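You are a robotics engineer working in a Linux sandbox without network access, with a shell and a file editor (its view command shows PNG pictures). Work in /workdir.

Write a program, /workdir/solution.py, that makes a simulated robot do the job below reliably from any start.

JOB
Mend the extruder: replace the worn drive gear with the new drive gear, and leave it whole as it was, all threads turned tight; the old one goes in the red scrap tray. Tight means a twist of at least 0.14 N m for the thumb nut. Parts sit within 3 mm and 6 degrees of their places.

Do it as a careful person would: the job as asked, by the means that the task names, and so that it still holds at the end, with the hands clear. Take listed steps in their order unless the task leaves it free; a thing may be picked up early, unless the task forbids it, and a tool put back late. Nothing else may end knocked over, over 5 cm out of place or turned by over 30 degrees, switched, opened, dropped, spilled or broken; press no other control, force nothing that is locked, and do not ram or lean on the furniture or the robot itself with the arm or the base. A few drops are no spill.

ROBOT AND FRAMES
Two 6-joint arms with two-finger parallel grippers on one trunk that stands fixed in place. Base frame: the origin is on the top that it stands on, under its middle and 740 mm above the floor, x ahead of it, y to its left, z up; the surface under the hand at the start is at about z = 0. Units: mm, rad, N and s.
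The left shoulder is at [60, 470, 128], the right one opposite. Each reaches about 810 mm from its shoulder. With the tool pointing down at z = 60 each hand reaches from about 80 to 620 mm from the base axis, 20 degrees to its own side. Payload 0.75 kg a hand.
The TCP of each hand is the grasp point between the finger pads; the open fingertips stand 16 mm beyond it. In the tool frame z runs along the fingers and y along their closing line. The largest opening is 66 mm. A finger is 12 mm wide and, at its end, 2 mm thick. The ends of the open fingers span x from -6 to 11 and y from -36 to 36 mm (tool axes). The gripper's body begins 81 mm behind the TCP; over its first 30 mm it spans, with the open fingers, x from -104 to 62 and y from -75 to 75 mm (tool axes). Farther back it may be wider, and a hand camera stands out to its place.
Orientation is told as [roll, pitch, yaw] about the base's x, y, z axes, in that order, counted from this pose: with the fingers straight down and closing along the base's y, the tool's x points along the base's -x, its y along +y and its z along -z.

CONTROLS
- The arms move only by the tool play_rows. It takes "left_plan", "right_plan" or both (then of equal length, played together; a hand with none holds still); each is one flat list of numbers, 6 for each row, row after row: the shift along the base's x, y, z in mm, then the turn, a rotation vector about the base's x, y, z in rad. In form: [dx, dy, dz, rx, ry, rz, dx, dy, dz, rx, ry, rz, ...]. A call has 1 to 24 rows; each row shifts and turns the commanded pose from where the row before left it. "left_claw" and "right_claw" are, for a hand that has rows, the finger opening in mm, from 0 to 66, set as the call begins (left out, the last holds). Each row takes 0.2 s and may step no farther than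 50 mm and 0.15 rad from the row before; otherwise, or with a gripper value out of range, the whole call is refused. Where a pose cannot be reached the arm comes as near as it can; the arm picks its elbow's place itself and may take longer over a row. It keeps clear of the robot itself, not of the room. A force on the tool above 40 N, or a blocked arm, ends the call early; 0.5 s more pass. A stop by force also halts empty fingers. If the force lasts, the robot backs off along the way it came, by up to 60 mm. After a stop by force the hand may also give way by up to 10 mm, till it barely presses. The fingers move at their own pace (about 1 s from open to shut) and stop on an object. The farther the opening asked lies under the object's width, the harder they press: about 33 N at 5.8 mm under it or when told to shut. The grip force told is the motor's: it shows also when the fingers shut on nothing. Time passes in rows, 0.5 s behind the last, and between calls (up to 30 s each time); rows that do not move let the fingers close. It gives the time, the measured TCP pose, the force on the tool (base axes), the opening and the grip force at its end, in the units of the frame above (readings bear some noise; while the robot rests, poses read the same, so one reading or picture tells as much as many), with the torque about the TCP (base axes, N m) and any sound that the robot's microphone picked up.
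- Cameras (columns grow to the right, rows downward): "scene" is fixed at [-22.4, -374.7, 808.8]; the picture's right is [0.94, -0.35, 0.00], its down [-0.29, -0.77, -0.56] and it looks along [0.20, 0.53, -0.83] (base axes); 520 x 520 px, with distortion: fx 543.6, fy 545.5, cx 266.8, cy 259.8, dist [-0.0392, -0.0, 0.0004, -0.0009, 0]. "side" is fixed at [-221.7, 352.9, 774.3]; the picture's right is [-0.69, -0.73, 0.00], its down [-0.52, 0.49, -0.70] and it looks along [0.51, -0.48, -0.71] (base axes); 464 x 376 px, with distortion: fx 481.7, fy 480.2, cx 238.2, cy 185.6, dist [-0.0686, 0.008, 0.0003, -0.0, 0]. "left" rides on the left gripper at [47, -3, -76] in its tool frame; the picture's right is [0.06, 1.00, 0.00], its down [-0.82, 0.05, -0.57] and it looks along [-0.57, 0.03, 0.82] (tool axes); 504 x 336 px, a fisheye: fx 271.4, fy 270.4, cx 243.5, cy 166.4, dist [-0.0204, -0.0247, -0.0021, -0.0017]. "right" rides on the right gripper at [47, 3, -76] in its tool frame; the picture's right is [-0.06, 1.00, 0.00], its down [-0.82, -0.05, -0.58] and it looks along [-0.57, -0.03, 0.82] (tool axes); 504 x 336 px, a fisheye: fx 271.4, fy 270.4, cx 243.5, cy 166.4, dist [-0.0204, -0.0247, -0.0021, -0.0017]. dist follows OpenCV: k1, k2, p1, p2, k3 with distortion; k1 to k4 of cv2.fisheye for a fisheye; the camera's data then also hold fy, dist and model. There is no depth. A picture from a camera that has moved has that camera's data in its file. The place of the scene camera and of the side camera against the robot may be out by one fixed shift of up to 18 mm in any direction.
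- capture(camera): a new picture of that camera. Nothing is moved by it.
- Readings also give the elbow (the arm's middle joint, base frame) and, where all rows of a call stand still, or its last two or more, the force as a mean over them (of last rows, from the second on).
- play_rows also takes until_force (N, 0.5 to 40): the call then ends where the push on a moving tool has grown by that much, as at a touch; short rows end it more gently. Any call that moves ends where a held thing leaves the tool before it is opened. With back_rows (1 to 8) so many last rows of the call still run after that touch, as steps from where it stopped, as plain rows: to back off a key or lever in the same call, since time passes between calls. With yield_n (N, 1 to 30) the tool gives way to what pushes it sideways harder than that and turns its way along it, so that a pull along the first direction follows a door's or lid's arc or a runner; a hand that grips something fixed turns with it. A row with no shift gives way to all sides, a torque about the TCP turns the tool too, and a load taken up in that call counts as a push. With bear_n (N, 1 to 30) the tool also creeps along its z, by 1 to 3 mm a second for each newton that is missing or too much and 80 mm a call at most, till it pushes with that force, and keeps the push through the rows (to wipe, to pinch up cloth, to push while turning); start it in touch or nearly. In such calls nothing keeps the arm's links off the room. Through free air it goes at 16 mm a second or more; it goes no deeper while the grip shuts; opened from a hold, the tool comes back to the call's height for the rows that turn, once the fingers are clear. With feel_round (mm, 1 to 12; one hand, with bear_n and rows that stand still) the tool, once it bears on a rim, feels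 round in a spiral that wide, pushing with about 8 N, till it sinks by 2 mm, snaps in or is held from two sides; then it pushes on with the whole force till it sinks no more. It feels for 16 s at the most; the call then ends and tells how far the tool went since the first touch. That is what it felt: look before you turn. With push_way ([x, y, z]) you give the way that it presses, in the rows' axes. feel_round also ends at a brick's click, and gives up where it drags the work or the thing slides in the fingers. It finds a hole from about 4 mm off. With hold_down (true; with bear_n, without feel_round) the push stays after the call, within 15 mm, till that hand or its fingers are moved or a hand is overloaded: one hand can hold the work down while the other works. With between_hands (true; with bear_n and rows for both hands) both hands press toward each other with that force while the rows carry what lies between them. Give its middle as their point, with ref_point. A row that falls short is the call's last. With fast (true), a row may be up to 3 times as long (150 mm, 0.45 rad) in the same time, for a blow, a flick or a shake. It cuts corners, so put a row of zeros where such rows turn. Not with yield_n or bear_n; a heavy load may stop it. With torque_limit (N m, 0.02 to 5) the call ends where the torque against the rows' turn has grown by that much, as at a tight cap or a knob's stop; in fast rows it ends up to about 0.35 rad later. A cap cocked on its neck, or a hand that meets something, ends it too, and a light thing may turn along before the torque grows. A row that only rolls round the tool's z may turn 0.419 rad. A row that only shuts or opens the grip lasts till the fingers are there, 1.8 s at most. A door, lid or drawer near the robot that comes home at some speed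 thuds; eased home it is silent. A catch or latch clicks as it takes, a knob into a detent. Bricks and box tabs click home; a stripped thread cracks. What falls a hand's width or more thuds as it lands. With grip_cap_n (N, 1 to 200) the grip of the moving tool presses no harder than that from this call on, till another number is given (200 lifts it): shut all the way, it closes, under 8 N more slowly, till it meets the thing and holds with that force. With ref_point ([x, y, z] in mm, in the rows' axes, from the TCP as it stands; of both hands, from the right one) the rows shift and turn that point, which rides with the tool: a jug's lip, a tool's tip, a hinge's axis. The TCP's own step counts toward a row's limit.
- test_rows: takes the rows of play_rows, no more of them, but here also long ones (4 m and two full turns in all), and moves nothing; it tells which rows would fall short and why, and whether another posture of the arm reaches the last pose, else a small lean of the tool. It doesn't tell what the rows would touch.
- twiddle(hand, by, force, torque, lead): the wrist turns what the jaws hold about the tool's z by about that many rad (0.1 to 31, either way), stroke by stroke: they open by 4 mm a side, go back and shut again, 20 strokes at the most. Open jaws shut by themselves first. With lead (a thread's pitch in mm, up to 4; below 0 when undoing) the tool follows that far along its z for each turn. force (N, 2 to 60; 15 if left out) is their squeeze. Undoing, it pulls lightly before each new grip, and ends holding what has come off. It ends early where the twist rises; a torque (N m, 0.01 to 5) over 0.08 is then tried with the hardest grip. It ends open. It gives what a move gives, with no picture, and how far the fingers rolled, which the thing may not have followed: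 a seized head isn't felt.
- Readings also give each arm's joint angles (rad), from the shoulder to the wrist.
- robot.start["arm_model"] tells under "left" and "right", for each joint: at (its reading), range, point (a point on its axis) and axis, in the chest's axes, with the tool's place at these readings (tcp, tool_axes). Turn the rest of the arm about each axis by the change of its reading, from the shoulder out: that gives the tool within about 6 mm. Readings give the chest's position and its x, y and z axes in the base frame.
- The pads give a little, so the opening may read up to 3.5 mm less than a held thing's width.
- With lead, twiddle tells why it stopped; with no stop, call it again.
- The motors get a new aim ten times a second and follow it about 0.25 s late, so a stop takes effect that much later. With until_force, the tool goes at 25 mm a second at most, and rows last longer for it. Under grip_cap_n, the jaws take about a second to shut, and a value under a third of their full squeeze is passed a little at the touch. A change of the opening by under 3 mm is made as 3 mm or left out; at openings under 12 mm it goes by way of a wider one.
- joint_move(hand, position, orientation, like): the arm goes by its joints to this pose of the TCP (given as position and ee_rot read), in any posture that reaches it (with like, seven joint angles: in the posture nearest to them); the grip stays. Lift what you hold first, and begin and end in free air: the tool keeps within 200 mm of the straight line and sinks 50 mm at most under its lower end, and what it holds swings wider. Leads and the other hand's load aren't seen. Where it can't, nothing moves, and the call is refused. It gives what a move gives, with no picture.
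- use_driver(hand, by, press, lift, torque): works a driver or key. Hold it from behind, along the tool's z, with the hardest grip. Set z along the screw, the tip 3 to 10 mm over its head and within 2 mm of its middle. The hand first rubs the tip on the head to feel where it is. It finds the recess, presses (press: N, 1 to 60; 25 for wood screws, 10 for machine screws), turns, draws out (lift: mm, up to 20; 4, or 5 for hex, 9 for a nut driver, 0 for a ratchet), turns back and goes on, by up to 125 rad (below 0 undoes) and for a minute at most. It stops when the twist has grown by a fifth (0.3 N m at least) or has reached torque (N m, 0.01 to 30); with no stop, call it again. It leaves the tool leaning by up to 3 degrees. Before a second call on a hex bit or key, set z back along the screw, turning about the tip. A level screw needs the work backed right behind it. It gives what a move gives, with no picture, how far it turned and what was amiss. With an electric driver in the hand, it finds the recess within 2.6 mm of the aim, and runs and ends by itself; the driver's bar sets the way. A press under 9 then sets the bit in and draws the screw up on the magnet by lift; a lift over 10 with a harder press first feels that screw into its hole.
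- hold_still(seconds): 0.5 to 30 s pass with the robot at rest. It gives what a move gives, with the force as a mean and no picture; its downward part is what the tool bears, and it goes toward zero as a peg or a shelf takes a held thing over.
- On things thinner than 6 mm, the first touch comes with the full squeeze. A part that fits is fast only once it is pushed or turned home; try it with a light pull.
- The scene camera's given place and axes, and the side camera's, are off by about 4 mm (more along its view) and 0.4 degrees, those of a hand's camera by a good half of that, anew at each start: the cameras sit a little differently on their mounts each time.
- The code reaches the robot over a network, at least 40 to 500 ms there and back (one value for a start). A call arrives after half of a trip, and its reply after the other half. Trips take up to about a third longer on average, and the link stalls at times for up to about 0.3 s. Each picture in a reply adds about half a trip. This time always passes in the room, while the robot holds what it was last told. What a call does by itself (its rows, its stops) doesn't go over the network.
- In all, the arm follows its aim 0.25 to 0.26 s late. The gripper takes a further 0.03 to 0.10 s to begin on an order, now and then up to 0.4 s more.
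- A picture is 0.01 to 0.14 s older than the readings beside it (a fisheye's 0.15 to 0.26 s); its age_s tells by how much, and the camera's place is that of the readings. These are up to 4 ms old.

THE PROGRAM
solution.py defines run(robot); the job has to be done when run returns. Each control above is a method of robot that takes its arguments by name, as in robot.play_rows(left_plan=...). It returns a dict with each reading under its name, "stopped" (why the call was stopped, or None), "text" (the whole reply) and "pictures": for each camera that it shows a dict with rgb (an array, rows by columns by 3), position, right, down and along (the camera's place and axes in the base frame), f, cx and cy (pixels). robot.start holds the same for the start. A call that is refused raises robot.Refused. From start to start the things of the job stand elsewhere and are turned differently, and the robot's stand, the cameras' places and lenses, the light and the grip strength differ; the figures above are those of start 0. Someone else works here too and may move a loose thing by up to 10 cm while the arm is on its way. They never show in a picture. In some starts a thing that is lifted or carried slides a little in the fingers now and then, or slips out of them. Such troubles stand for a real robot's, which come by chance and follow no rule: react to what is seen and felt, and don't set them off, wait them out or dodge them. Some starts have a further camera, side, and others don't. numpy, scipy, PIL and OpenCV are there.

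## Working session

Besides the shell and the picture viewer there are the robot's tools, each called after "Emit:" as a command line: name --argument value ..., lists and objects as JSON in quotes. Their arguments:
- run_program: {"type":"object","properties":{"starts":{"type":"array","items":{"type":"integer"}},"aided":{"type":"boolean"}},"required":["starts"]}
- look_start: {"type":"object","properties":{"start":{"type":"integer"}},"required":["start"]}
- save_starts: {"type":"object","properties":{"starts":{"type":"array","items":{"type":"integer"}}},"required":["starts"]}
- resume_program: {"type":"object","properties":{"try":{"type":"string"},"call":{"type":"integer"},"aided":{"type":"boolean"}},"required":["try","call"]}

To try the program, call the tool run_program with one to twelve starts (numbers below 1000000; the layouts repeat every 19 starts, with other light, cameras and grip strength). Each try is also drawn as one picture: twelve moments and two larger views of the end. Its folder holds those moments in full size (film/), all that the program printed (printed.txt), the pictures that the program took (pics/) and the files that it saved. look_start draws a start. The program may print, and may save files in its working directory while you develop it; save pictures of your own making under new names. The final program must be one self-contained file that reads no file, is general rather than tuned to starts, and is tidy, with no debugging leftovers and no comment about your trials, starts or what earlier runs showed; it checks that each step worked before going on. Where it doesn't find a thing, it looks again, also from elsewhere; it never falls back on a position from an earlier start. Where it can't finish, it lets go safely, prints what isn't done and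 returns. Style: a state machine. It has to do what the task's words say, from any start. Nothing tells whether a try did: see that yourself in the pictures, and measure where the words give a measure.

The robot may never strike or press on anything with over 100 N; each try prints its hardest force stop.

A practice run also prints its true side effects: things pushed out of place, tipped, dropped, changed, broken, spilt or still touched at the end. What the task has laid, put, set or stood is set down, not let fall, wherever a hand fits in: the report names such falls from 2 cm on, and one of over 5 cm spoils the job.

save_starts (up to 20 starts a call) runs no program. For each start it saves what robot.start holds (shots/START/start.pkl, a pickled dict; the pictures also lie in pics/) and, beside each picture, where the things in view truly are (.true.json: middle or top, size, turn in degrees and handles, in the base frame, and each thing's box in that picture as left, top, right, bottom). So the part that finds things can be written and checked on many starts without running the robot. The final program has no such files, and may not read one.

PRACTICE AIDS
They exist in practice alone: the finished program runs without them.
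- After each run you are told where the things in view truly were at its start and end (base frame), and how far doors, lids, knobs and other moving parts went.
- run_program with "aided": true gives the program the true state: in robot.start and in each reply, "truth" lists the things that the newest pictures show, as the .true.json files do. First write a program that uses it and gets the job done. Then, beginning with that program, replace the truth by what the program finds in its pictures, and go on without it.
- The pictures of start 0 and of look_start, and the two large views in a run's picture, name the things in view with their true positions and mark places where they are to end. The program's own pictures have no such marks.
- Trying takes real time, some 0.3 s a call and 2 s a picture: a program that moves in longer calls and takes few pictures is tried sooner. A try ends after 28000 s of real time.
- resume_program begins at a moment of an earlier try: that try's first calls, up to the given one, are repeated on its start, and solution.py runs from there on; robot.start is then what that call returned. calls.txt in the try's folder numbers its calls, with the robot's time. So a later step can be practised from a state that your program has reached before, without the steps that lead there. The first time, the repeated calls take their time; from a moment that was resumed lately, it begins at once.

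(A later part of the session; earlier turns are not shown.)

```bash
cd /workdir; cat src/p20_things.py src/p30_arm.py
```

```text
# ---------------------------------------------------------------- the things of the job

STUDS = ((20.0, -20.0), (-20.0, 20.0))
STUD_TIP, SHAFT_TIP = 95.0, 48.0
LEANS = (-38 * DEG, 52 * DEG)
CORNERS = [(x, y) for x in (-20, 20) for y in (-20, 20)]

FRAME = Shape(
    boxes=[("blue", -33.75, 33.75, -39.45, 39.45, 0, 2.9), ("blue", -11.65, 11.65, -61.8, 61.8, 0, 2.9),
           ("blue", -27, 27, -34, -21, 2.9, 18), ("blue", -27, 27, 21, 34, 2.9, 18),
           ("cover", -21, 21, -21, 21, 2.9, 25.2), ("red", -26.8, 26.8, -27, 26.7, 25.2, 30.4),
           ("black", -25.6, 10.8, -25.8, -12.3, 30.4, 38.1), ("cover", 27.5, 72, -17, 1, 19, 36),
           ("cover", -52, -27.5, -11, -5, 25, 31)],
    rods=[("white", 0, y, 4.35, 2.9, 6.4) for y in (-52.2, 52.2)] + [("white", 0, -15.5, 5.85, 38.1, 46.6)]
    + [("gold", x, y, 4.06, 30.4, 52) for x, y in STUDS] + [("white", x, y, 1.7, 52, STUD_TIP - 0.5) for x, y in STUDS])

EXTRUDER_ROOM = Shape(boxes=[("cover", -34, 34, -40, 40, 0, 19), ("cover", -12, 12, -62, 62, 0, 7),
                             ("cover", -31, 31, -31, 31, 0, 101), ("cover", -53, 74, -18, 2, 18, 37)])
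TRAY = Shape(boxes=[("red", -50, 50, y - 3, y + 3, 0, 28) for y in (-37, 37)]
             + [("red", x - 3, x + 3, -40, 40, 0, 28) for x in (-47, 47)])
TRAY_FLOOR = 4.0
TRUNK = Shape(rods=[("cover", 0, 0, 46, 0, 100), ("cover", 0, 0, 23, 0, 900)])

SHAPES = {
    "nut": Shape(rods=[("orange", 0, 0, 10.55, 3.3, 14.1), ("orange", 0, 0, 5, 0, 3.3)],
                 marks=[("hole", 0, 0, 2.06, 14.1)]),
    "fan": Shape(boxes=[("black", -24.9, 24.9, -24.9, 24.9, 0.2, 11)],
                 marks=[("teal", 0, 0, 9.1, 11)] + [("hole", x, y, 2.56, 11) for x, y in CORNERS]),
    "spacer": Shape(rods=[("white", 0, 0, 6, 0, 11)], marks=[("hole", 0, 0, 2.34, 11)], spacing=0.8),
    "sink": Shape(boxes=[("metal", 14, 25.05, -24.9, 24.9, 0, 12), ("metal", -25.05, -14, -24.9, 24.9, 0, 12),
                         ("cover", -14, 14, -24.9, 24.9, 0, 11.9)],
                  marks=[("hole", x, y, 2.56, 12) for x, y in CORNERS]),
    "worn": Shape(rods=[("black", 0, 0, 8, 0, 18)], spacing=0.8),
    "gear": Shape(rods=[("gold", 0, 0, 8, 0, 18)], marks=[("hole", 0, 0, 2.5, 18)], spacing=0.8),
}

BLADE = [(-1, -0.1, 15.2), (8.4, -0.1, 15.2), (9, 1.9, 14.9), (-1, 1.9, 14.9), (15.7, 17, -19.2), (-13, 17, -19.2),
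         (-24.9, 6.6, -50.5), (19, 5.2, -38), (-25, 28, -50), (20, 27, -42)]
KNUCKLE = [(x, y, z) for y in (7, 28.5) for x, z in ((20, -42), (26, -45.5), (27.5, -52), (25, -60), (20, -70),
                                                     (15, -80), (-25, -80), (-25, -50))]
FINGER_EDGES = [((-0.92, -0.1, 15.12), (8.33, -0.05, 15.19), 6, 0.15, 0.85),
                ((-24.9, 6.59, -50.53), (-0.92, -0.1, 15.12), 30, 0.15, 0.97),
                ((8.99, 1.92, 14.81), (15.69, 16.97, -19.2), 16, 0.08, 0.75)]


def finger_points(points, side, opening):
    return np.array(points, float) * (1, side, 1) + (0, side * opening / 2, 0)


def filled(corners):
    """Points spread through the convex body that has these corners."""
    corners = np.array(corners, float)
    i, j = np.triu_indices(len(corners), 1)
    return np.vstack([corners] + [corners[i] + share * (corners[j] - corners[i]) for share in (0.12, 0.3, 0.5, 0.7, 0.88)])


def gripper_points(opening):
    """Points of both fingers, and of the gripper's body, in the tool's frame."""
    fingers = np.vstack([finger_points(np.vstack([filled(BLADE), KNUCKLE]), side, opening) for side in (1, -1)])
    body = np.stack(np.meshgrid(np.linspace(-104, 62, 12), np.linspace(-75, 75, 11), (-81, -111, -150)), axis=-1)
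    return fingers, body.reshape(-1, 3)


class FingerOutline:
    """The edges of both fingers as the hand's camera sees them, in the tool's frame."""

    def __init__(self, opening):
        found = []
        for side in (1, -1):
            for a, b, count, first, last in FINGER_EDGES:
                a, b = finger_points([a, b], side, opening)
                share = np.linspace(first, last, count)[:, None]
                found.append(np.c_[a + (b - a) * share, np.tile(side * unit(b - a), (count, 1))])
        self.edges = np.vstack(found)
        self.weights = np.ones(len(self.edges))
        self.before, self.after = np.full(len(self.edges), "ground"), np.full(len(self.edges), "black")


# ---------------------------------------------------------------- the arms

class Trouble(Exception):
    """A step did not work out."""


class Chain:
    """The kinematics of one arm."""

    JOINTS = [0, 1, 3, 4, 5, 6]

    def __init__(self, model, chest):
        self.zero = np.array(model["at"], float)[self.JOINTS]
        self.limits = np.array(model["range"], float)[self.JOINTS]
        self.points = place(chest, np.array(model["point"], float)[self.JOINTS])
        self.axes = unit(np.array(model["axis"], float)[self.JOINTS]) @ chest[:3, :3].T
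        self.tool = chest @ pose(model["tcp"], nearest_rotation(np.array(model["tool_axes"], float).T))
        self.shoulder = self.points[1]
        self.spin = np.sign(self.axes[5] @ self.tool[:3, 2])

    def forward(self, angles):
        """The tool's pose and its Jacobian."""
        T, axes, points = np.eye(4), [], []
        turns = turn(self.axes * (angles - self.zero)[:, None])
        for axis, point, rotation in zip(self.axes, self.points, turns):
            axes.append(T[:3, :3] @ axis)
            points.append(place(T, point))
            T = T @ pose(point - rotation @ point, rotation)
        T = T @ self.tool
        return T, np.c_[np.cross(axes, T[:3, 3] - np.array(points)), axes].T

    def solve(self, T, angles):
        """The joint angles for a pose, found from those given; None if it is out of reach."""
        angles = np.array(angles, float)
        for _ in range(60):
            now, jacobian = self.forward(angles)
            step = np.linalg.lstsq(jacobian, difference(T, now), rcond=None)[0]
            angles += step * min(1.0, 0.3 / max(np.abs(step[:5]).max(), 1e-9))
            angles[:5] = np.clip(angles[:5], self.limits[:5, 0] + 0.02, self.limits[:5, 1] - 0.02)
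            if np.abs(step).max() < 1e-6:
                angles[5] = wrap(angles[5])
                return angles
        return None


class Gauge:
    """A Kalman filter for the extruder's place (x, y, yaw) and for each arm's errors:
    six joint offsets, the play in each joint, and a shift."""

    SLOTS = {"left": np.arange(3, 18), "right": np.arange(18, 33)}
    OFFSETS = np.array([1.2, 0.9, 1.2, 2.5, 2.2, 3.0]) * DEG
    PLAY = np.array([3.0, 2.0, 2.0, 3.0, 3.0, 8.0]) * 1e-3

    def __init__(self):
        self.state = np.zeros(33)
        self.spread = np.diag(np.r_[15, 15, 3 * DEG, np.tile(np.r_[self.OFFSETS, self.PLAY, 1.5, 1.5, 1.5], 2)] ** 2)

    def site(self, state=None):
        x, y, yaw = (self.state if state is None else state)[:3]
        return pose((x, y, 0), yaw_turn(yaw))

    def errors(self, side, state=None):
        own = (self.state if state is None else state)[self.SLOTS[side]]
        return own[:6] + own[6:12], own[12:]

    def joints_moved(self, side, change):
        slots = self.SLOTS[side][6:12]
        kept = np.ones(33)
        kept[slots] = np.exp(-np.abs(change) / 0.02)
        self.state *= kept
        self.spread *= np.outer(kept, kept)
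        self.spread[slots, slots] += (1 - kept[slots] ** 2) * self.PLAY ** 2

    def loosen(self, side):
        slots = self.SLOTS[side][12:]
        self.spread[slots, slots] += 0.25 ** 2

    def update(self, slopes, before, after, change):
        """Takes in a measurement that has shifted a predicted quantity and narrowed its covariance."""
        gain = self.spread @ slopes.T @ np.linalg.inv(before)
        self.state += gain @ change
        self.spread -= gain @ (before - after) @ gain.T


class Hand:
    """One arm with its gripper and camera. Poses are true ones: the readings, put right by the gauge."""

    ROLL_LIMIT = 2.75
    SAG = np.array([0, 17, 13, 0, 0, 0]) * 1e-3 / 400
    FRICTION = np.array([5, 0.5, 0, 0.5, 0.7, 4]) * 1e-3
    LOAD_FRICTION = np.array([0, 10, 11, 0, 0, 0]) * 1e-3 / 400

    def __init__(self, robot, side, gauge):
        self.robot, self.side, self.gauge = robot, side, gauge
        self.sign = 1 if side == "left" else -1
        self.yaw = -self.sign * np.pi / 2
        self.home = down((230, self.sign * 330, 230), self.yaw)
        start = robot.start
        chest = pose(start["chest position"], nearest_rotation(np.array(start["chest axes"], float).T))
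        self.chain = Chain(start["arm_model"][side], chest)
        self.angles = np.array(start[side + "_joint angles"], float)[Chain.JOINTS]
        self.note(start)
        self.restart_from_reading()
        self.bias, self.stickiness = np.zeros(6), np.zeros(6)
        self.told_mount = inverse(self.read_pose) @ View(start["pictures"][side]).told
        self.mount = self.told_mount
        slopes = np.zeros((3, 33))
        slopes[:, Gauge.SLOTS[side][:6]] = self.chain.forward(self.angles)[1][:3]
        before = slopes @ gauge.spread @ slopes.T
        gauge.update(slopes, before, np.linalg.inv(np.linalg.inv(before) + np.eye(3) / 25), np.zeros(3))

    # -- readings

    def note(self, reply):
        side = self.side
        rotation = Rotation.from_euler("xyz", reply[side + "_ee_rot"]).as_matrix() @ TOOL_DOWN
        self.read_pose = pose(reply[side + "_position"], rotation)
        self.joint_reading = [float(a) for a in reply[side + "_joint angles"]]
        self.opening, self.squeeze = reply[side + "_opening"], reply[side + "_finger_force"]
        self.force, self.moment = np.array(reply[side + "_contact_force"]), np.array(reply[side + "_moment"])
        self.stopped, self.text = reply["stopped"], reply["text"]
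        self.take_angles(self.read_pose, np.array(self.joint_reading)[Chain.JOINTS])

    def take_angles(self, read_pose, near):
        angles = self.chain.solve(read_pose, near)
        angles = near if angles is None else angles
        self.gauge.joints_moved(self.side, angles - self.angles)
        self.angles = angles

    def tool(self, state=None):
        offsets, shift = self.gauge.errors(self.side, state)
        return pose(shift) @ self.chain.forward(self.angles + offsets)[0]

    def wrist(self):
        """The last joint's angle, counted about the tool's z."""
        return self.angles[5] * self.chain.spin

    def angles_for(self, T):
        offsets, shift = self.gauge.errors(self.side)
        angles = self.chain.solve(pose(-shift) @ T, self.angles)
        if angles is None:
            return None
        angles -= offsets
        angles[5] = wrap(angles[5])
        return angles

    def reaches(self, *poses):
        for T in poses:
            angles = self.angles_for(T)
            if angles is None or abs(angles[5]) > self.ROLL_LIMIT or angles[2] < self.chain.limits[2, 0] + 0.2:
                return False
        return True

    # -- motion

    def play(self, commands, opening=None, **options):
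        """Sends the commanded poses as rows."""
        for first in range(0, len(commands), 24):
            rows = []
            for command in commands[first:first + 24]:
                rows += [float(v) for v in difference(command, self.command)]
                self.command = command
            arguments = dict(options, **{self.side + "_plan": rows})
            if opening is not None:
                arguments[self.side + "_claw"] = float(opening)
            self.note(self.robot.play_rows(**arguments))
            if self.stopped:
                self.restart_from_reading()
                return

    def restart_from_reading(self):
        """After a stop the robot's command lies about where the tool has got to."""
        self.aim, self.command, self.in_step = self.angles.copy(), self.read_pose, False

    def get_in_step(self):
        """Pins the robot's command, which rows only change, to a known pose. For free air only."""
        if not self.in_step:
            euler = Rotation.from_matrix(self.command[:3, :3] @ TOOL_DOWN).as_euler("xyz")
            self.note(self.robot.joint_move(hand=self.side, position=[float(v) for v in self.command[:3, 3]],
                                            orientation=[float(v) for v in euler], like=self.joint_reading))
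            self.in_step = True

    def lead(self, angles, way):
        """How far each joint's aim has to lie ahead of it, against weight and friction."""
        lever = self.chain.forward(angles)[1][2]
        friction = np.maximum(self.FRICTION + self.LOAD_FRICTION * np.abs(lever) + self.stickiness, 0)
        return self.SAG * lever + self.bias + way * friction

    def stretch(self, first, last, pace):
        """Commanded poses along a straight, eased line between two sets of joint angles."""
        roll = (last[5] - first[5]) * self.chain.spin
        start = self.chain.forward(first)[0]
        way = difference(self.chain.forward(np.r_[last[:5], first[5]])[0], start)
        rows = max(np.linalg.norm(way[:3]) / pace, (np.linalg.norm(way[3:]) + abs(roll)) / 0.14, 0.1)
        count = int(np.ceil(1.57 * rows))
        shares = (1 - np.cos(np.pi * np.arange(1, count + 1) / count)) / 2
        return [moved(start, way * s) @ pose(rotation=yaw_turn(roll * s)) for s in shares]

    def move(self, *targets, pace=40, free=True, opening=None):
        """Goes through the targets in straight lines. A free move is one that is to touch nothing;
        what it misses by is learnt from."""
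        commands, angles, aim = [], self.angles, self.aim
        for target in targets:
            goal = self.angles_for(target)
            if goal is None:
                raise Trouble("a pose is out of the %s arm's reach" % self.side)
            way = np.sign(goal - angles) * (np.abs(goal - angles) > 1e-3)
            taut = angles + self.lead(angles, 0.8 * way)
            if np.any((taut - aim) * way > 6e-3) and np.abs(goal - angles).max() > 0.01:
                commands += self.stretch(aim, taut, 40)
                aim = taut
            commands += self.stretch(aim, goal + self.lead(goal, way), pace)
            angles, aim = goal, goal + self.lead(goal, way)
        self.aim = aim
        self.play(commands, opening)
        if self.stopped:
            raise Trouble("the %s arm was stopped: %s" % (self.side, self.stopped))
        if free:
            miss = np.clip(angles - self.angles, -0.012, 0.012)
            self.bias += np.array([0.6, 0.6, 0.6, 0.8, 0.8, 0.7]) * miss
            self.stickiness += np.array([0.1, 0.12, 0.12, 0.02, 0.02, 0.05]) * miss * way

    def awkwardness(self, T):
        """How far, in rad, a pose is turned from the hand's usual yaw."""
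        return abs(wrap(np.arctan2(-T[0, 1], T[1, 1]) - self.yaw))

    def miss(self, target):
        return difference(target, self.tool())

    def settle(self, target, across=0.7, along=1.2, tries=5):
        """Repeats small moves until the readings agree with the target."""
        for _ in range(tries):
            miss = self.miss(target)
            if np.hypot(*miss[:2]) < across and abs(miss[2]) < along and np.linalg.norm(miss[3:]) < 0.8 * DEG:
                return
            self.move(target, pace=4)

    def feel(self, target, step, slack):
        """Goes up or down to the target in short steps; False as soon as the tool stays behind
        by `slack`, which presses with a few newtons for each millimetre."""
        rise = self.miss(target)[2]
        for rest in np.linspace(rise, 0, int(np.ceil(abs(rise) / step)) + 1)[1:]:
            stage = raised(target, -rest)
            self.move(stage, pace=4, free=False)
            if self.miss(stage)[2] * np.sign(rise) > slack:
                return False
        return True

    def relax(self):
        """Takes the push off whatever the tool touches."""
        self.move(self.tool(), free=False)

    def roll(self, angle, pace=0.4, **options):
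        """Turns the last joint alone."""
        count, start = max(1, int(np.ceil(abs(angle) / pace))), self.command
        self.aim = self.aim + np.r_[np.zeros(5), angle * self.chain.spin]
        self.play([start @ pose(rotation=yaw_turn(angle * (i + 1) / count)) for i in range(count)], **options)

    def grip(self, opening):
        self.play([self.command], opening)

    # -- sight

    def look(self):
        view = View(self.robot.capture(camera=self.side)["pictures"][self.side])
        self.take_angles(view.told @ inverse(self.told_mount), self.angles)
        for side in (1, -1):
            for corners in (BLADE, KNUCKLE):
                view.mask(place(inverse(self.mount), finger_points(filled(corners), side, self.opening)), 4)
        return view

    def camera(self, state=None):
        return self.tool(state) @ self.mount

    def finger_covers(self):
        return [(Hull(finger_points(corners, side, self.opening)), inverse(self.mount))
                for side in (1, -1) for corners in (BLADE, KNUCKLE)]

    def find_mount(self):
        """Measures where the camera sits against the fingers."""
        told = inverse(self.told_mount)
        fit = refine(self.look(), FingerOutline(self.opening), told, told, doubt(2, 0.2, np.eye(3)),
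                     (16, 12, 8, 5, 3, 2, 2), self.told_mount[:3, 3])
        if fit.agreement > 0.5:
            self.mount = inverse(fit.seen)
        return fit.agreement > 0.5

    def sight_extruder(self, view, shape, covers, reach=8, needed=0.45):
        """Fits the extruder in a view from this hand and, if it agrees, corrects the gauge."""
        gauge, pivot = self.gauge, pose((0, 0, 50))
        gauge.loosen(self.side)

        def seen(state):
            return inverse(self.camera(state)) @ gauge.site(state) @ pivot

        expected, slopes = seen(gauge.state), np.zeros((6, 33))
        for i in np.r_[0:3, Gauge.SLOTS[self.side]]:
            slopes[:, i] = difference(seen(gauge.state + 1e-5 * np.eye(33)[i]), expected) / 1e-5
        before = slopes @ gauge.spread @ slopes.T + np.linalg.inv(doubt(0.15, 0.08, np.eye(3)))
        fit = fit_shape(view, shape, expected @ inverse(pivot), np.linalg.inv(before), reach, covers, pivot[:3, 3])
        if fit.agreement > needed:
            after = np.linalg.inv(np.linalg.inv(before) + 0.3 * fit.information)
            gauge.update(slopes, before, after, difference(fit.seen @ pivot, expected))
        return fit.agreement if fit.agreement > needed else 0.0
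```

```bash
cd /workdir; cat src/p40_bench.py
```

```text
# ---------------------------------------------------------------- the bench

class Part:
    """A part of the extruder. Its pose is in the base frame when it is loose, in the tool's when held."""

    KINDS = {  # colour, width, height, height of the grip's middle, square
        "nut": ("orange", 21.1, 14.1, 8.2, False), "fan": ("black", 49.8, 11, 6.5, True),
        "spacer": ("white", 12, 11, 6.5, False), "sink": (None, 50.1, 12, 7, True),
        "worn": ("black", 15.5, 18, 13.2, False), "gear": ("gold", 15.5, 18, 13.2, False)}

    def __init__(self, name, kind, seat, twist=0.0, where="fitted"):
        self.name, self.kind, self.shape = name, kind, SHAPES[kind]
        self.colour, self.width, self.height, self.hold, self.square = self.KINDS[kind]
        self.radius = self.width / 2 * (np.sqrt(2) if self.square else 1)
        self.middle = np.array([0, 0, self.height / 2])
        self.pad = np.array([0.0 if kind == "nut" else 2.5, 0, 11])
        self.on_shaft = kind in ("gear", "worn")
        self.post_tip = SHAFT_TIP if self.on_shaft else STUD_TIP
        self.opening = min(66.0, self.width + 15)
        self.seat = pose(seat, yaw_turn(twist))
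        self.where, self.pose, self.hand = where, None, None
        self.rise, self.tight, self.not_at = 0.0, False, []

    def centre(self):
        return place(self.pose, self.middle)

    def take(self, hand, T):
        """Notes that the hand has gripped the part at pose T; the pads square it up between them."""
        local = inverse(hand.tool()) @ T
        middle, rotation, closing = place(local, self.middle) * (1, 0, 1), local[:3, :3], np.array([0, 1.0, 0])
        if self.square:
            face = max(np.r_[rotation.T[:2], -rotation.T[:2]], key=lambda normal: normal[1])
            rotation = turn(np.cross(face, closing)) @ rotation
        else:
            axis = unit(rotation[:, 2] * (1, 0, 1))
            rotation = np.c_[closing, np.cross(axis, closing), axis]
        self.where, self.hand, self.pose = "held", hand, pose(middle, rotation) @ pose(-self.middle)

    def is_between(self, hand):
        return self.width - 4.5 < hand.opening < self.width + 2

    def closing_yaws(self):
        """The yaws of the tool at which the fingers can close on the loose part."""
        if not self.square and abs(self.pose[2, 2]) > 0.7:
            return np.arange(0, 2 * np.pi, 15 * DEG)
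        faces = self.pose[:3, :2].T if self.square else [np.cross(UP, self.pose[:3, 2])]
        return [np.arctan2(face[1], face[0]) + side * np.pi / 2 for face in faces if abs(face[2]) < 0.5 for side in (1, -1)]

    def grasp(self, T, rotation):
        """The tool's pose, turned as given, with its pads on the part at pose T."""
        centre, heights = place(T, self.middle), self.heights(T)
        if T[2, 2] > 0.7:
            centre[2] = heights.min() + self.hold
        else:
            centre[2] = max(centre[2] + 1, heights.max() - 12)
        tool = pose(centre, rotation) @ pose(-self.pad)
        return raised(tool, max(0.0, heights.min() + 2.2 - place(tool, BLADE)[:, 2].min()))

    def heights(self, T):
        return place(T, self.shape.edges(np.zeros(3))[:, :3])[:, 2]

    def resting(self, point, rotation, floor=0.0):
        """The pose, turned as given, in which the part rests on the floor with its middle over the point."""
        T = pose((point[0], point[1], 0), rotation) @ pose(-self.middle)
        return raised(T, floor - self.heights(T).min())

    def ways_to_lie(self):
        """Turns that between them come near every way in which the part can rest."""
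        yaws = np.arange(0, np.pi / (2 if self.kind == "fan" else 1), np.pi / 8) if self.square else [0.0]
        flat = [yaw_turn(yaw) for yaw in yaws]
        if self.kind not in ("spacer", "gear", "worn"):
            flat += [rotation @ turn((np.pi, 0, 0)) for rotation in flat]
        yaws = np.arange(0, np.pi * (2 if self.kind in ("nut", "fan", "sink") else 1), np.pi / 8)
        return flat + [yaw_turn(yaw) @ turn((np.pi / 2, 0, 0)) for yaw in yaws]


def leaning(yaw, lean):
    """The tool's turn; a lean above 0 lowers the side that bears the camera."""
    return yaw_turn(yaw) @ turn((0, -lean, 0)) @ TOOL_DOWN


def upright_lean(in_tool):
    """The lean of the tool at which a part, turned as given in the tool's frame, stands upright."""
    return np.arctan2(-in_tool[0, 2], -in_tool[2, 2])


def resting_lean(in_tool):
    """The lean at which to set a held part down, and the quarter turns that it then lacks to stand upright."""
    for quarters in (0, 1, -1, 2):
        lean = wrap(upright_lean(in_tool) - quarters * np.pi / 2)
        if LEANS[0] - 8 * DEG < lean < LEANS[1] + 8 * DEG:
            return np.clip(lean, *LEANS), abs(quarters)


def extruder_signs(view, camera):
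    """Where a picture shows the fan's hub with the nuts beside it, and at which yaw of the extruder."""
    hub = TopView.mean(TopView(view, camera, 86).of(view.colours["teal"]), 8)
    nuts = TopView.mean(TopView(view, camera, 97).of(view.colours["orange"]), 8)
    yaws = np.arange(-np.pi / 2, np.pi / 2, 7.5 * DEG)
    pairs = np.array([sum(np.roll(nuts, np.round(-(yaw_turn(yaw)[:2, :2] @ stud) / TopView.CELL).astype(int), (0, 1))
                          for stud in STUDS) for yaw in yaws])
    return hub * pairs.max(axis=0) / 2, yaws[pairs.argmax(axis=0)]


def find_tray(view, camera):
    """The pose of the red tray in a picture, or None."""
    top = TopView(view, camera, 22)
    red = top.of(view.colours["red"]) > 0.5
    labels, count = ndimage.label(ndimage.binary_closing(red, iterations=2) | (~top.seen & (TopView.mean(red, 16) > 0.05)))
    for label in range(1, count + 1):
        points = TopView.GRID[(labels == label) & red]
        if len(points) * TopView.CELL ** 2 > 4500:
            centre, sides, angle = cv2.minAreaRect(points.astype(np.float32))
            if 88 < max(sides) < 118 and 68 < min(sides) < 96:
                return pose((*centre, 0), yaw_turn(angle * DEG + (sides[1] > sides[0]) * np.pi / 2))
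    return None


def fit_loose(view, camera, part, T, covers, reach, shift=4.0, yaw=6.0):
    """Fits a part that rests near pose T; gives its pose and the share of its edges that agree."""
    prior = doubt((shift, shift, 1.5), (1, 1, yaw), camera[:3, :3].T)
    fit = fit_shape(view, part.shape, inverse(camera) @ T, prior, reach, covers, part.middle)
    found = camera @ fit.seen
    spin = turn_of(found[:3, :3] @ T[:3, :3].T)[2] if part.square or abs(T[2, 2]) < 0.7 else 0.0
    level = pose(place(found, part.middle), yaw_turn(spin) @ T[:3, :3]) @ pose(-part.middle)
    return level, fit.agreement * min(1.0, fit.count / 25)


def likely_spots(view, camera, part, skip):
    """Points at which a picture shows something like the part with open ground round it."""
    top = TopView(view, camera, 0.6 * part.height)
    bare = view.bare()
    likeness = (1 - bare) * (np.clip(view.colours[part.colour], 0, 1) if part.colour else 1)
    ground = top.of(np.maximum(bare, view.colours["red"]))
    ring = [TopView.mean(image, part.radius + 20, part.radius + 8) for image in (ground, top.seen)]
    score = TopView.mean(top.of(likeness), 0.45 * part.width) * ramp(ring[0] / (ring[1] + 0.05), 0.25, 0.6)
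    for point, radius in skip:
        score[TopView.round(point, radius)] = 0
    return TopView.peaks(score, 0.25, 3)


class Bench:
    """What is known of the bench top: where it is bare, and what stands on it."""

    def __init__(self, gauge, parts):
        self.gauge, self.parts = gauge, parts
        self.tray, self.tray_seen_from = None, np.inf
        self.bare_votes, self.votes = np.zeros((2,) + TopView.GRID.shape[:2])

    def mask_extruder(self, view, camera):
        seen = inverse(camera) @ self.gauge.site()
        for limits in EXTRUDER_ROOM.box_array:
            view.mask(place(seen, filled([(x, y, z) for x in limits[0] for y in limits[1] for z in limits[2]])), 2)

    def take_in(self, view, camera):
        """Adds what a picture shows of the bare mat; steep and recent views count most."""
        self.mask_extruder(view, camera)
        top = TopView(view, camera, 0)
        weight = top.seen * top.steepness ** 6
        self.bare_votes += weight * (top.of(view.bare()) - 0.5 * self.bare_votes)
        self.votes += weight * (1 - 0.5 * self.votes)

    def bare(self):
        return self.bare_votes > 0.62 * self.votes

    def loose_parts(self, but=None):
        return [part for part in self.parts if part.where in ("loose", "scrapped") and part is not but]

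    def over_tray(self, points, margin=0.0):
        if self.tray is None:
            return np.zeros(np.shape(points)[:-1], bool)
        local = (np.asarray(points)[..., :2] - self.tray[:2, 3]) @ self.tray[:2, :2]
        return np.all(np.abs(local) < np.array([50, 40]) + margin, axis=-1)

    def floor(self, point):
        return TRAY_FLOOR if self.over_tray(point) else 0.0

    def assembly(self, but=None):
        shape = FRAME
        for part in self.parts:
            if part.where == "fitted" and part is not but:
                shape = shape + part.shape.shifted(*(part.seat[:3, 3] + part.rise * UP))
        return shape

    def free_room(self):
        """For each cell, how far off the nearest thing is."""
        taken = ~self.bare() | self.over_tray(TopView.GRID, 5) | TopView.round(np.zeros(2), 90)
        for part in self.loose_parts():
            taken = taken | TopView.round(part.centre(), part.radius)
        return ndimage.distance_transform_edt(~taken) * TopView.CELL

    def gap_gauge(self, part):
        """A function that tells how much room the gripper, opened for the part, has in a pose.
        Things that are known only as not being the mat count as being higher the wider they are."""
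        site = self.gauge.site()
        solids = [(TRUNK, np.eye(4)), (EXTRUDER_ROOM, inverse(site))]
        solids += [(other.shape, inverse(other.pose)) for other in self.loose_parts(part)]
        solids += [(TRAY, inverse(self.tray))] if self.tray is not None else []
        known = self.over_tray(TopView.GRID, 20) | TopView.round(site[:2, 3], 80) | TopView.round(np.zeros(2), 90)
        for other in self.loose_parts():
            known = known | TopView.round(other.centre(), other.radius + 14)
        unknown = ~self.bare() & ~known
        heights = np.where(unknown, 2 + 1.3 * TopView.CELL * ndimage.distance_transform_edt(unknown), -50)
        fingers, body = gripper_points(part.opening)

        def gap(T):
            gaps = []
            for points, spare in ((place(T, fingers), 0), (place(T, body), 4)):
                gaps += [shape.distance(place(back, points)) - spare for shape, back in solids]
                gaps.append((points[:, 2] - heights[TopView.cells(points)]).min() - spare + 5)
            return min(gaps)

        return gap

    def spot(self, view, camera, covers, part):
        """Seeks a loose part anywhere in a picture; gives its pose and how well that agrees."""
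        self.mask_extruder(view, camera)
        skip = [(other.centre(), other.radius + 3) for other in self.loose_parts(part)]
        found = [(None, 0.0)]
        for point in likely_spots(view, camera, part, skip + [(point, 12) for point in part.not_at]):
            found += [fit_loose(view, camera, part, part.resting(point, rotation, self.floor(point)), covers, 5, yaw=12)
                      for rotation in part.ways_to_lie()]
        return max(found, key=lambda fit: fit[1])
```

```bash
cd /workdir; sed -n 1,330p src/p50_job.py
```

```text
# ---------------------------------------------------------------- the job

class Job:
    """The state machine. Each state is a method that does one step, checks it and gives the next state."""

    TRAVEL_HEIGHT = 138.0
    PITCH = 0.8
    MOST_TROUBLES = 14

    def __init__(self, robot):
        self.robot, self.gauge = robot, Gauge()
        self.hands = [Hand(robot, side, self.gauge) for side in ("left", "right")]
        self.worker, self.busy = None, None
        self.worn = Part("worn gear", "worn", (0, 0, 31), twist=28 * DEG)
        self.gear = Part("new gear", "gear", (0, 0, 31), twist=28 * DEG, where="lost")
        self.stack = ([Part("heat sink", "sink", (0, 0, 52))]
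                      + [Part("spacer", "spacer", (x, y, 64)) for x, y in STUDS]
                      + [Part("fan", "fan", (0, 0, 75))]
                      + [Part("thumb nut", "nut", (x, y, 86)) for x, y in STUDS])
        self.bench = Bench(self.gauge, [self.worn, self.gear] + self.stack)
        self.plan = ([("take off", part) for part in reversed(self.stack)] + [("scrap", self.worn)]
                     + [("fit", part) for part in [self.gear] + self.stack])
        self.part, self.troubles, self.surveyed = None, [], False

    def run(self):
        state = self.prepare
        while state is not None:
            try:
                state = state()
            except (Trouble, self.robot.Refused) as trouble:
                self.troubles.append(str(trouble))
                state = self.recover if len(self.troubles) < self.MOST_TROUBLES else self.give_up

    # -- states that get to know the bench

    def prepare(self):
        for hand in self.hands:
            hand.get_in_step()
            for x in (0, -40, 30):
                hand.move(pose((x, 0, 0)) @ hand.home, opening=66)
                if hand.find_mount():
                    break
            else:
                raise Trouble("the %s camera does not show its fingers" % hand.side)
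        return self.locate

    def locate(self):
        """Finds the extruder, and picks the arm that is to work on it."""
        total, best, yaws = np.zeros((3,) + TopView.GRID.shape[:2])
        for x, y in ((0, 0), (-60, 120), (30, 200)):
            views = [View(self.robot.capture(camera=name)["pictures"][name])
                     for name in ("scene", "side") if name in self.robot.start["pictures"]]
            for hand in self.hands:
                self.travel(hand, pose((x, -hand.sign * y, 0)) @ hand.home)
                views.append(hand.look())
            for view in views:
                score, yaw = extruder_signs(view, view.told)
                total += ndimage.maximum_filter(score, 17) ** 2
                yaws, best = np.where(score > best, yaw, yaws), np.maximum(best, score)
            for point in TopView.peaks(cv2.GaussianBlur(total, (0, 0), 4), 0.02, 2):
                near = best * TopView.round(point, 25)
                self.gauge.state[:3] = np.r_[point, yaws.flat[near.argmax()]]
                worker = min(self.hands, key=lambda hand: np.linalg.norm(hand.chain.shoulder[:2] - point))
                if self.confirm_site(worker):
                    self.worker = worker
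                    return self.survey
        raise Trouble("the extruder is not to be seen")

    def survey(self):
        """Maps the bench, and looks out for the tray and the new gear."""
        helper = next(hand for hand in self.hands if hand is not self.worker)
        best = 0.6
        for hand in (self.worker, helper):
            if hand is helper and not self.calibrate(helper):
                raise Trouble("the %s camera does not make out the extruder" % helper.side)
            for view in self.sweep(hand, 210):
                self.note_tray(hand, view)
                found, agreement = self.bench.spot(view, hand.camera(), hand.finger_covers(), self.gear)
                if agreement > best:
                    best, self.gear.pose, self.gear.where = agreement, found, "loose"
        self.surveyed = True
        return self.choose

    def choose(self):
        """Picks the step that brings the plan's first open item forward."""
        while self.plan and self.is_done(*self.plan[0]):
            self.plan.pop(0)
        if not self.plan:
            return self.finish
        goal, part = self.plan[0]
        self.part = part
        if part.where == "lost":
            return self.search
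        if part.where == "fitted":
            return self.screw_on if goal == "fit" else self.unscrew if part.kind == "nut" else self.lift_off
        if goal == "scrap" and self.bench.tray is None and part.where == "loose":
            return self.search_tray
        if part.where == "loose":
            return self.pick_up
        if goal == "scrap" and self.tray_place(part.hand) is not None:
            return self.scrap
        if goal == "fit" and part.hand is self.worker and self.is_held_well(part):
            return self.fit
        return self.set_down

    def search(self):
        """Looks for a part that is not where it was thought to be: first near there, then all over."""
        part = self.part
        for hand, view in self.search_views(part.centre() if part.pose is not None else None):
            found, agreement = self.bench.spot(view, hand.camera(), hand.finger_covers(), part)
            if agreement > 0.62:
                part.pose, part.where = found, "loose"
                return self.choose
        part.not_at = []
        raise Trouble("the %s is not to be seen" % part.name)

    def search_tray(self):
        for hand, view in self.search_views(None):
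            if self.note_tray(hand, view):
                return self.choose
        raise Trouble("the scrap tray is not to be seen")

    # -- states that move parts

    def unscrew(self):
        hand, nut = self.worker, self.part
        low, high = self.reach_for_nut(nut)
        for _ in range(30):
            self.grip_nut(nut, high)
            hand.roll(low - hand.wrist())
            nut.rise = min(nut.rise + self.PITCH * (high - low) / (2 * np.pi), 6.0)
            before = hand.tool()
            if hand.feel(raised(before, 9), 3, 4.5):
                return self.draw_off(self.seat_of(nut, nut.rise), before)
            hand.move(before, free=False)
            hand.relax()
            hand.grip(nut.opening)
        raise Trouble("a thumb nut does not come off")

    def lift_off(self):
        hand, part = self.worker, self.part
        opening = part.width + 9 if part.on_shaft else part.opening
        rotation = self.handy_seat(part, inverse(part.grasp(np.eye(4), leaning(-np.pi / 2, 0))), True)[:3, :3]

        def grasp():
            return part.grasp(self.seat_of(part), self.gauge.site()[:3, :3] @ rotation @ leaning(-np.pi / 2, 0))

        self.travel(hand, raised(grasp(), self.TRAVEL_HEIGHT - 10 - grasp()[2, 3]), opening)
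        self.sight(hand)
        hand.move(raised(grasp(), 16), pace=8)
        self.sight(hand)
        hand.settle(raised(grasp(), 14), across=1.0, along=3)
        if not hand.feel(grasp(), 5, 4):
            raise Trouble("the fingers do not get down beside the " + part.name)
        hand.settle(grasp())
        self.grip_on(hand, part)
        return self.draw_off(self.seat_of(part), hand.tool())

    def pick_up(self):
        part = self.part
        hand, rotation = self.best_grasp(part)
        self.travel(hand, part.grasp(part.pose, rotation) @ pose((0, 0, -100)), part.opening)
        for back in (40, 12, None):
            before = part.pose
            if not self.find_again(hand, part):
                return self.choose
            spin = turn_of(part.pose[:3, :3] @ before[:3, :3].T)
            rotation = turn(spin) @ rotation
            if back is not None:
                hand.move(part.grasp(part.pose, rotation) @ pose((0, 0, -back)), pace=back / 3)
        grasp = part.grasp(part.pose, rotation)
        hand.settle(grasp @ pose((0, 0, -9)), across=1.0, along=3)
        hand.move(grasp, pace=3, free=False)
        if np.linalg.norm(hand.miss(grasp)[:3]) > 4:
            raise Trouble("the fingers do not get down beside the " + part.name)
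        hand.settle(grasp, across=1.0, along=1.0, tries=2)
        self.grip_on(hand, part)
        part.take(hand, part.pose)
        hand.move(raised(hand.tool(), 25), pace=6, free=False)
        self.check_hold(part)
        return self.choose

    def set_down(self):
        part = self.part
        hand = part.hand
        target = self.parking_place(part)
        self.travel(hand, raised(target, 100))
        self.bench.take_in(self.look_past(hand, part), hand.camera())
        if self.bench.free_room()[TopView.cells(place(target @ part.pose, part.middle))] < part.radius + 4:
            return self.set_down
        self.let_down(part, target, 0.0)
        return self.choose

    def scrap(self):
        part = self.part
        hand = part.hand
        for _ in range(4):
            target = self.tray_place(hand)
            if target is None:
                return self.choose
            self.travel(hand, raised(target, 115))
            before = self.bench.tray
            if not any(self.note_tray(hand, view, True) for view in self.glances(hand)):
                self.bench.tray = None
                return self.choose
            if np.linalg.norm(self.bench.tray[:2, 3] - before[:2, 3]) < 12:
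                break
        self.let_down(part, self.tray_place(hand), TRAY_FLOOR)
        if self.find_again(hand, part) and self.bench.over_tray(part.centre(), -8):
            part.where = "scrapped"
        return self.choose

    def fit(self):
        """Threads the held part on its post or posts and guides it down to its seat."""
        hand, part = self.worker, self.part
        seat = self.handy_seat(part, part.pose, not part.square)
        tip = part.post_tip - seat[2, 3]

        def over_seat(height, aside=(0, 0)):
            return self.gauge.site() @ pose((*aside, height)) @ seat @ inverse(part.pose)

        def height():
            return (hand.tool() @ part.pose)[2, 3] - seat[2, 3]

        self.travel(hand, over_seat(STUD_TIP + 16 - seat[2, 3]))
        self.sight(hand, part)
        if part.on_shaft:
            hand.settle(over_seat(STUD_TIP + 10 - seat[2, 3]), across=1.5, along=4)
            hand.move(over_seat(tip + 14), pace=8)
            self.sight(hand, part)
        for aside in ((0, 0), (0, 0), (0.8, 0), (-0.8, 0), (0, 0.8), (0, -0.8)):
            hand.move(over_seat(tip + 4, aside), pace=4)
            self.sight(hand, part)
            if not self.is_held_well(part):
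                return self.choose
            hand.settle(over_seat(tip + 3, aside), across=0.5)
            hand.feel(over_seat(tip - 8, aside), 2.2, 4)
            if height() < tip - 2.5:
                break
            hand.move(over_seat(tip + 8), pace=4, free=False)
        else:
            raise Trouble("the %s does not go on" % part.name)
        if part.kind == "nut":
            part.where, part.rise, part.tight = "fitted", height(), False
            return self.screw_on
        hand.feel(over_seat(-5), 3, 3.5)
        if height() > 2.2:
            raise Trouble("the %s does not go all the way down" % part.name)
        hand.relax()
        hand.grip(part.width + 9 if part.on_shaft else part.opening)
        part.where = "fitted"
        hand.move(raised(hand.tool(), 30), pace=6, free=False)
        if not self.is_seated(part):
            raise Trouble("the %s does not sit in its place" % part.name)
        return self.choose

    def screw_on(self):
        hand, nut = self.worker, self.part
        held = nut.is_between(hand)
        low, high = self.stroke_range(nut) if held else self.reach_for_nut(nut)
        for stroke in range(30):
            if held and stroke == 0:
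                hand.relax()
                hand.roll(low - hand.wrist())
            else:
                self.grip_nut(nut, low)
            hand.move(raised(hand.tool(), -2), free=False)
            start = hand.wrist()
            hand.roll(high - start, pace=0.3, torque_limit=0.15)
            nut.rise = max(0.0, nut.rise - self.PITCH * (hand.wrist() - start) / (2 * np.pi))
            if hand.stopped:
                nut.tight = True
            hand.relax()
            hand.grip(nut.opening)
            if nut.tight:
                hand.move(raised(hand.tool(), 30), pace=6, free=False)
                hand.get_in_step()
                return self.choose
        raise Trouble("a thumb nut does not get tight")

    # -- states that end a step or the job

    def recover(self):
        """Lets go of what is fixed, gets into free air, and finds out what the hands still hold."""
        for hand in self.hands:
            part = next((part for part in self.bench.parts if part.where == "held" and part.hand is hand), None)
            hand.relax()
            if part is not None and not part.is_between(hand):
                part.where, part.pose = "lost", hand.tool() @ part.pose
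            if (part is None or part.where == "lost") and self.part is not None and hand is self.busy:
                hand.grip(min(66.0, self.part.width + 9))
            height = self.TRAVEL_HEIGHT - hand.tool()[2, 3]
            if height > 0:
                hand.move(raised(hand.tool(), height), pace=6, free=False)
            hand.get_in_step()
        if self.worker is None:
            return self.prepare
        if not self.surveyed:
            return self.survey
        return self.choose

    def finish(self):
        for hand in self.hands:
            self.travel(hand, hand.home)
        print("The new gear is fitted, the extruder is whole and tight, and the worn gear lies in the tray.")

    def give_up(self):
        print("Not done: %s. Last trouble: %s." % (
            ", ".join("%s the %s" % (goal, part.name) for goal, part in self.plan), self.troubles[-1]))

    # -- checks

    @staticmethod
    def is_done(goal, part):
        if goal == "fit":
            return part.where == "fitted" and (part.tight or part.kind != "nut")
        return part.where == ("scrapped" if goal == "scrap" else "loose")

    @staticmethod
    def is_held_well(part):
        """Whether the part stands upright enough in the fingers, and far enough out of them, to be fitted."""
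        tips_over_foot = place(inverse(part.pose), BLADE[:2])[:, 2].min()
        return abs(upright_lean(part.pose)) < 7 * DEG and tips_over_foot > part.hold - 6.2

    def check_hold(self, part, view=None):
        """Measures how the part lies in the fingers."""
        hand = part.hand
        if not part.is_between(hand):
```

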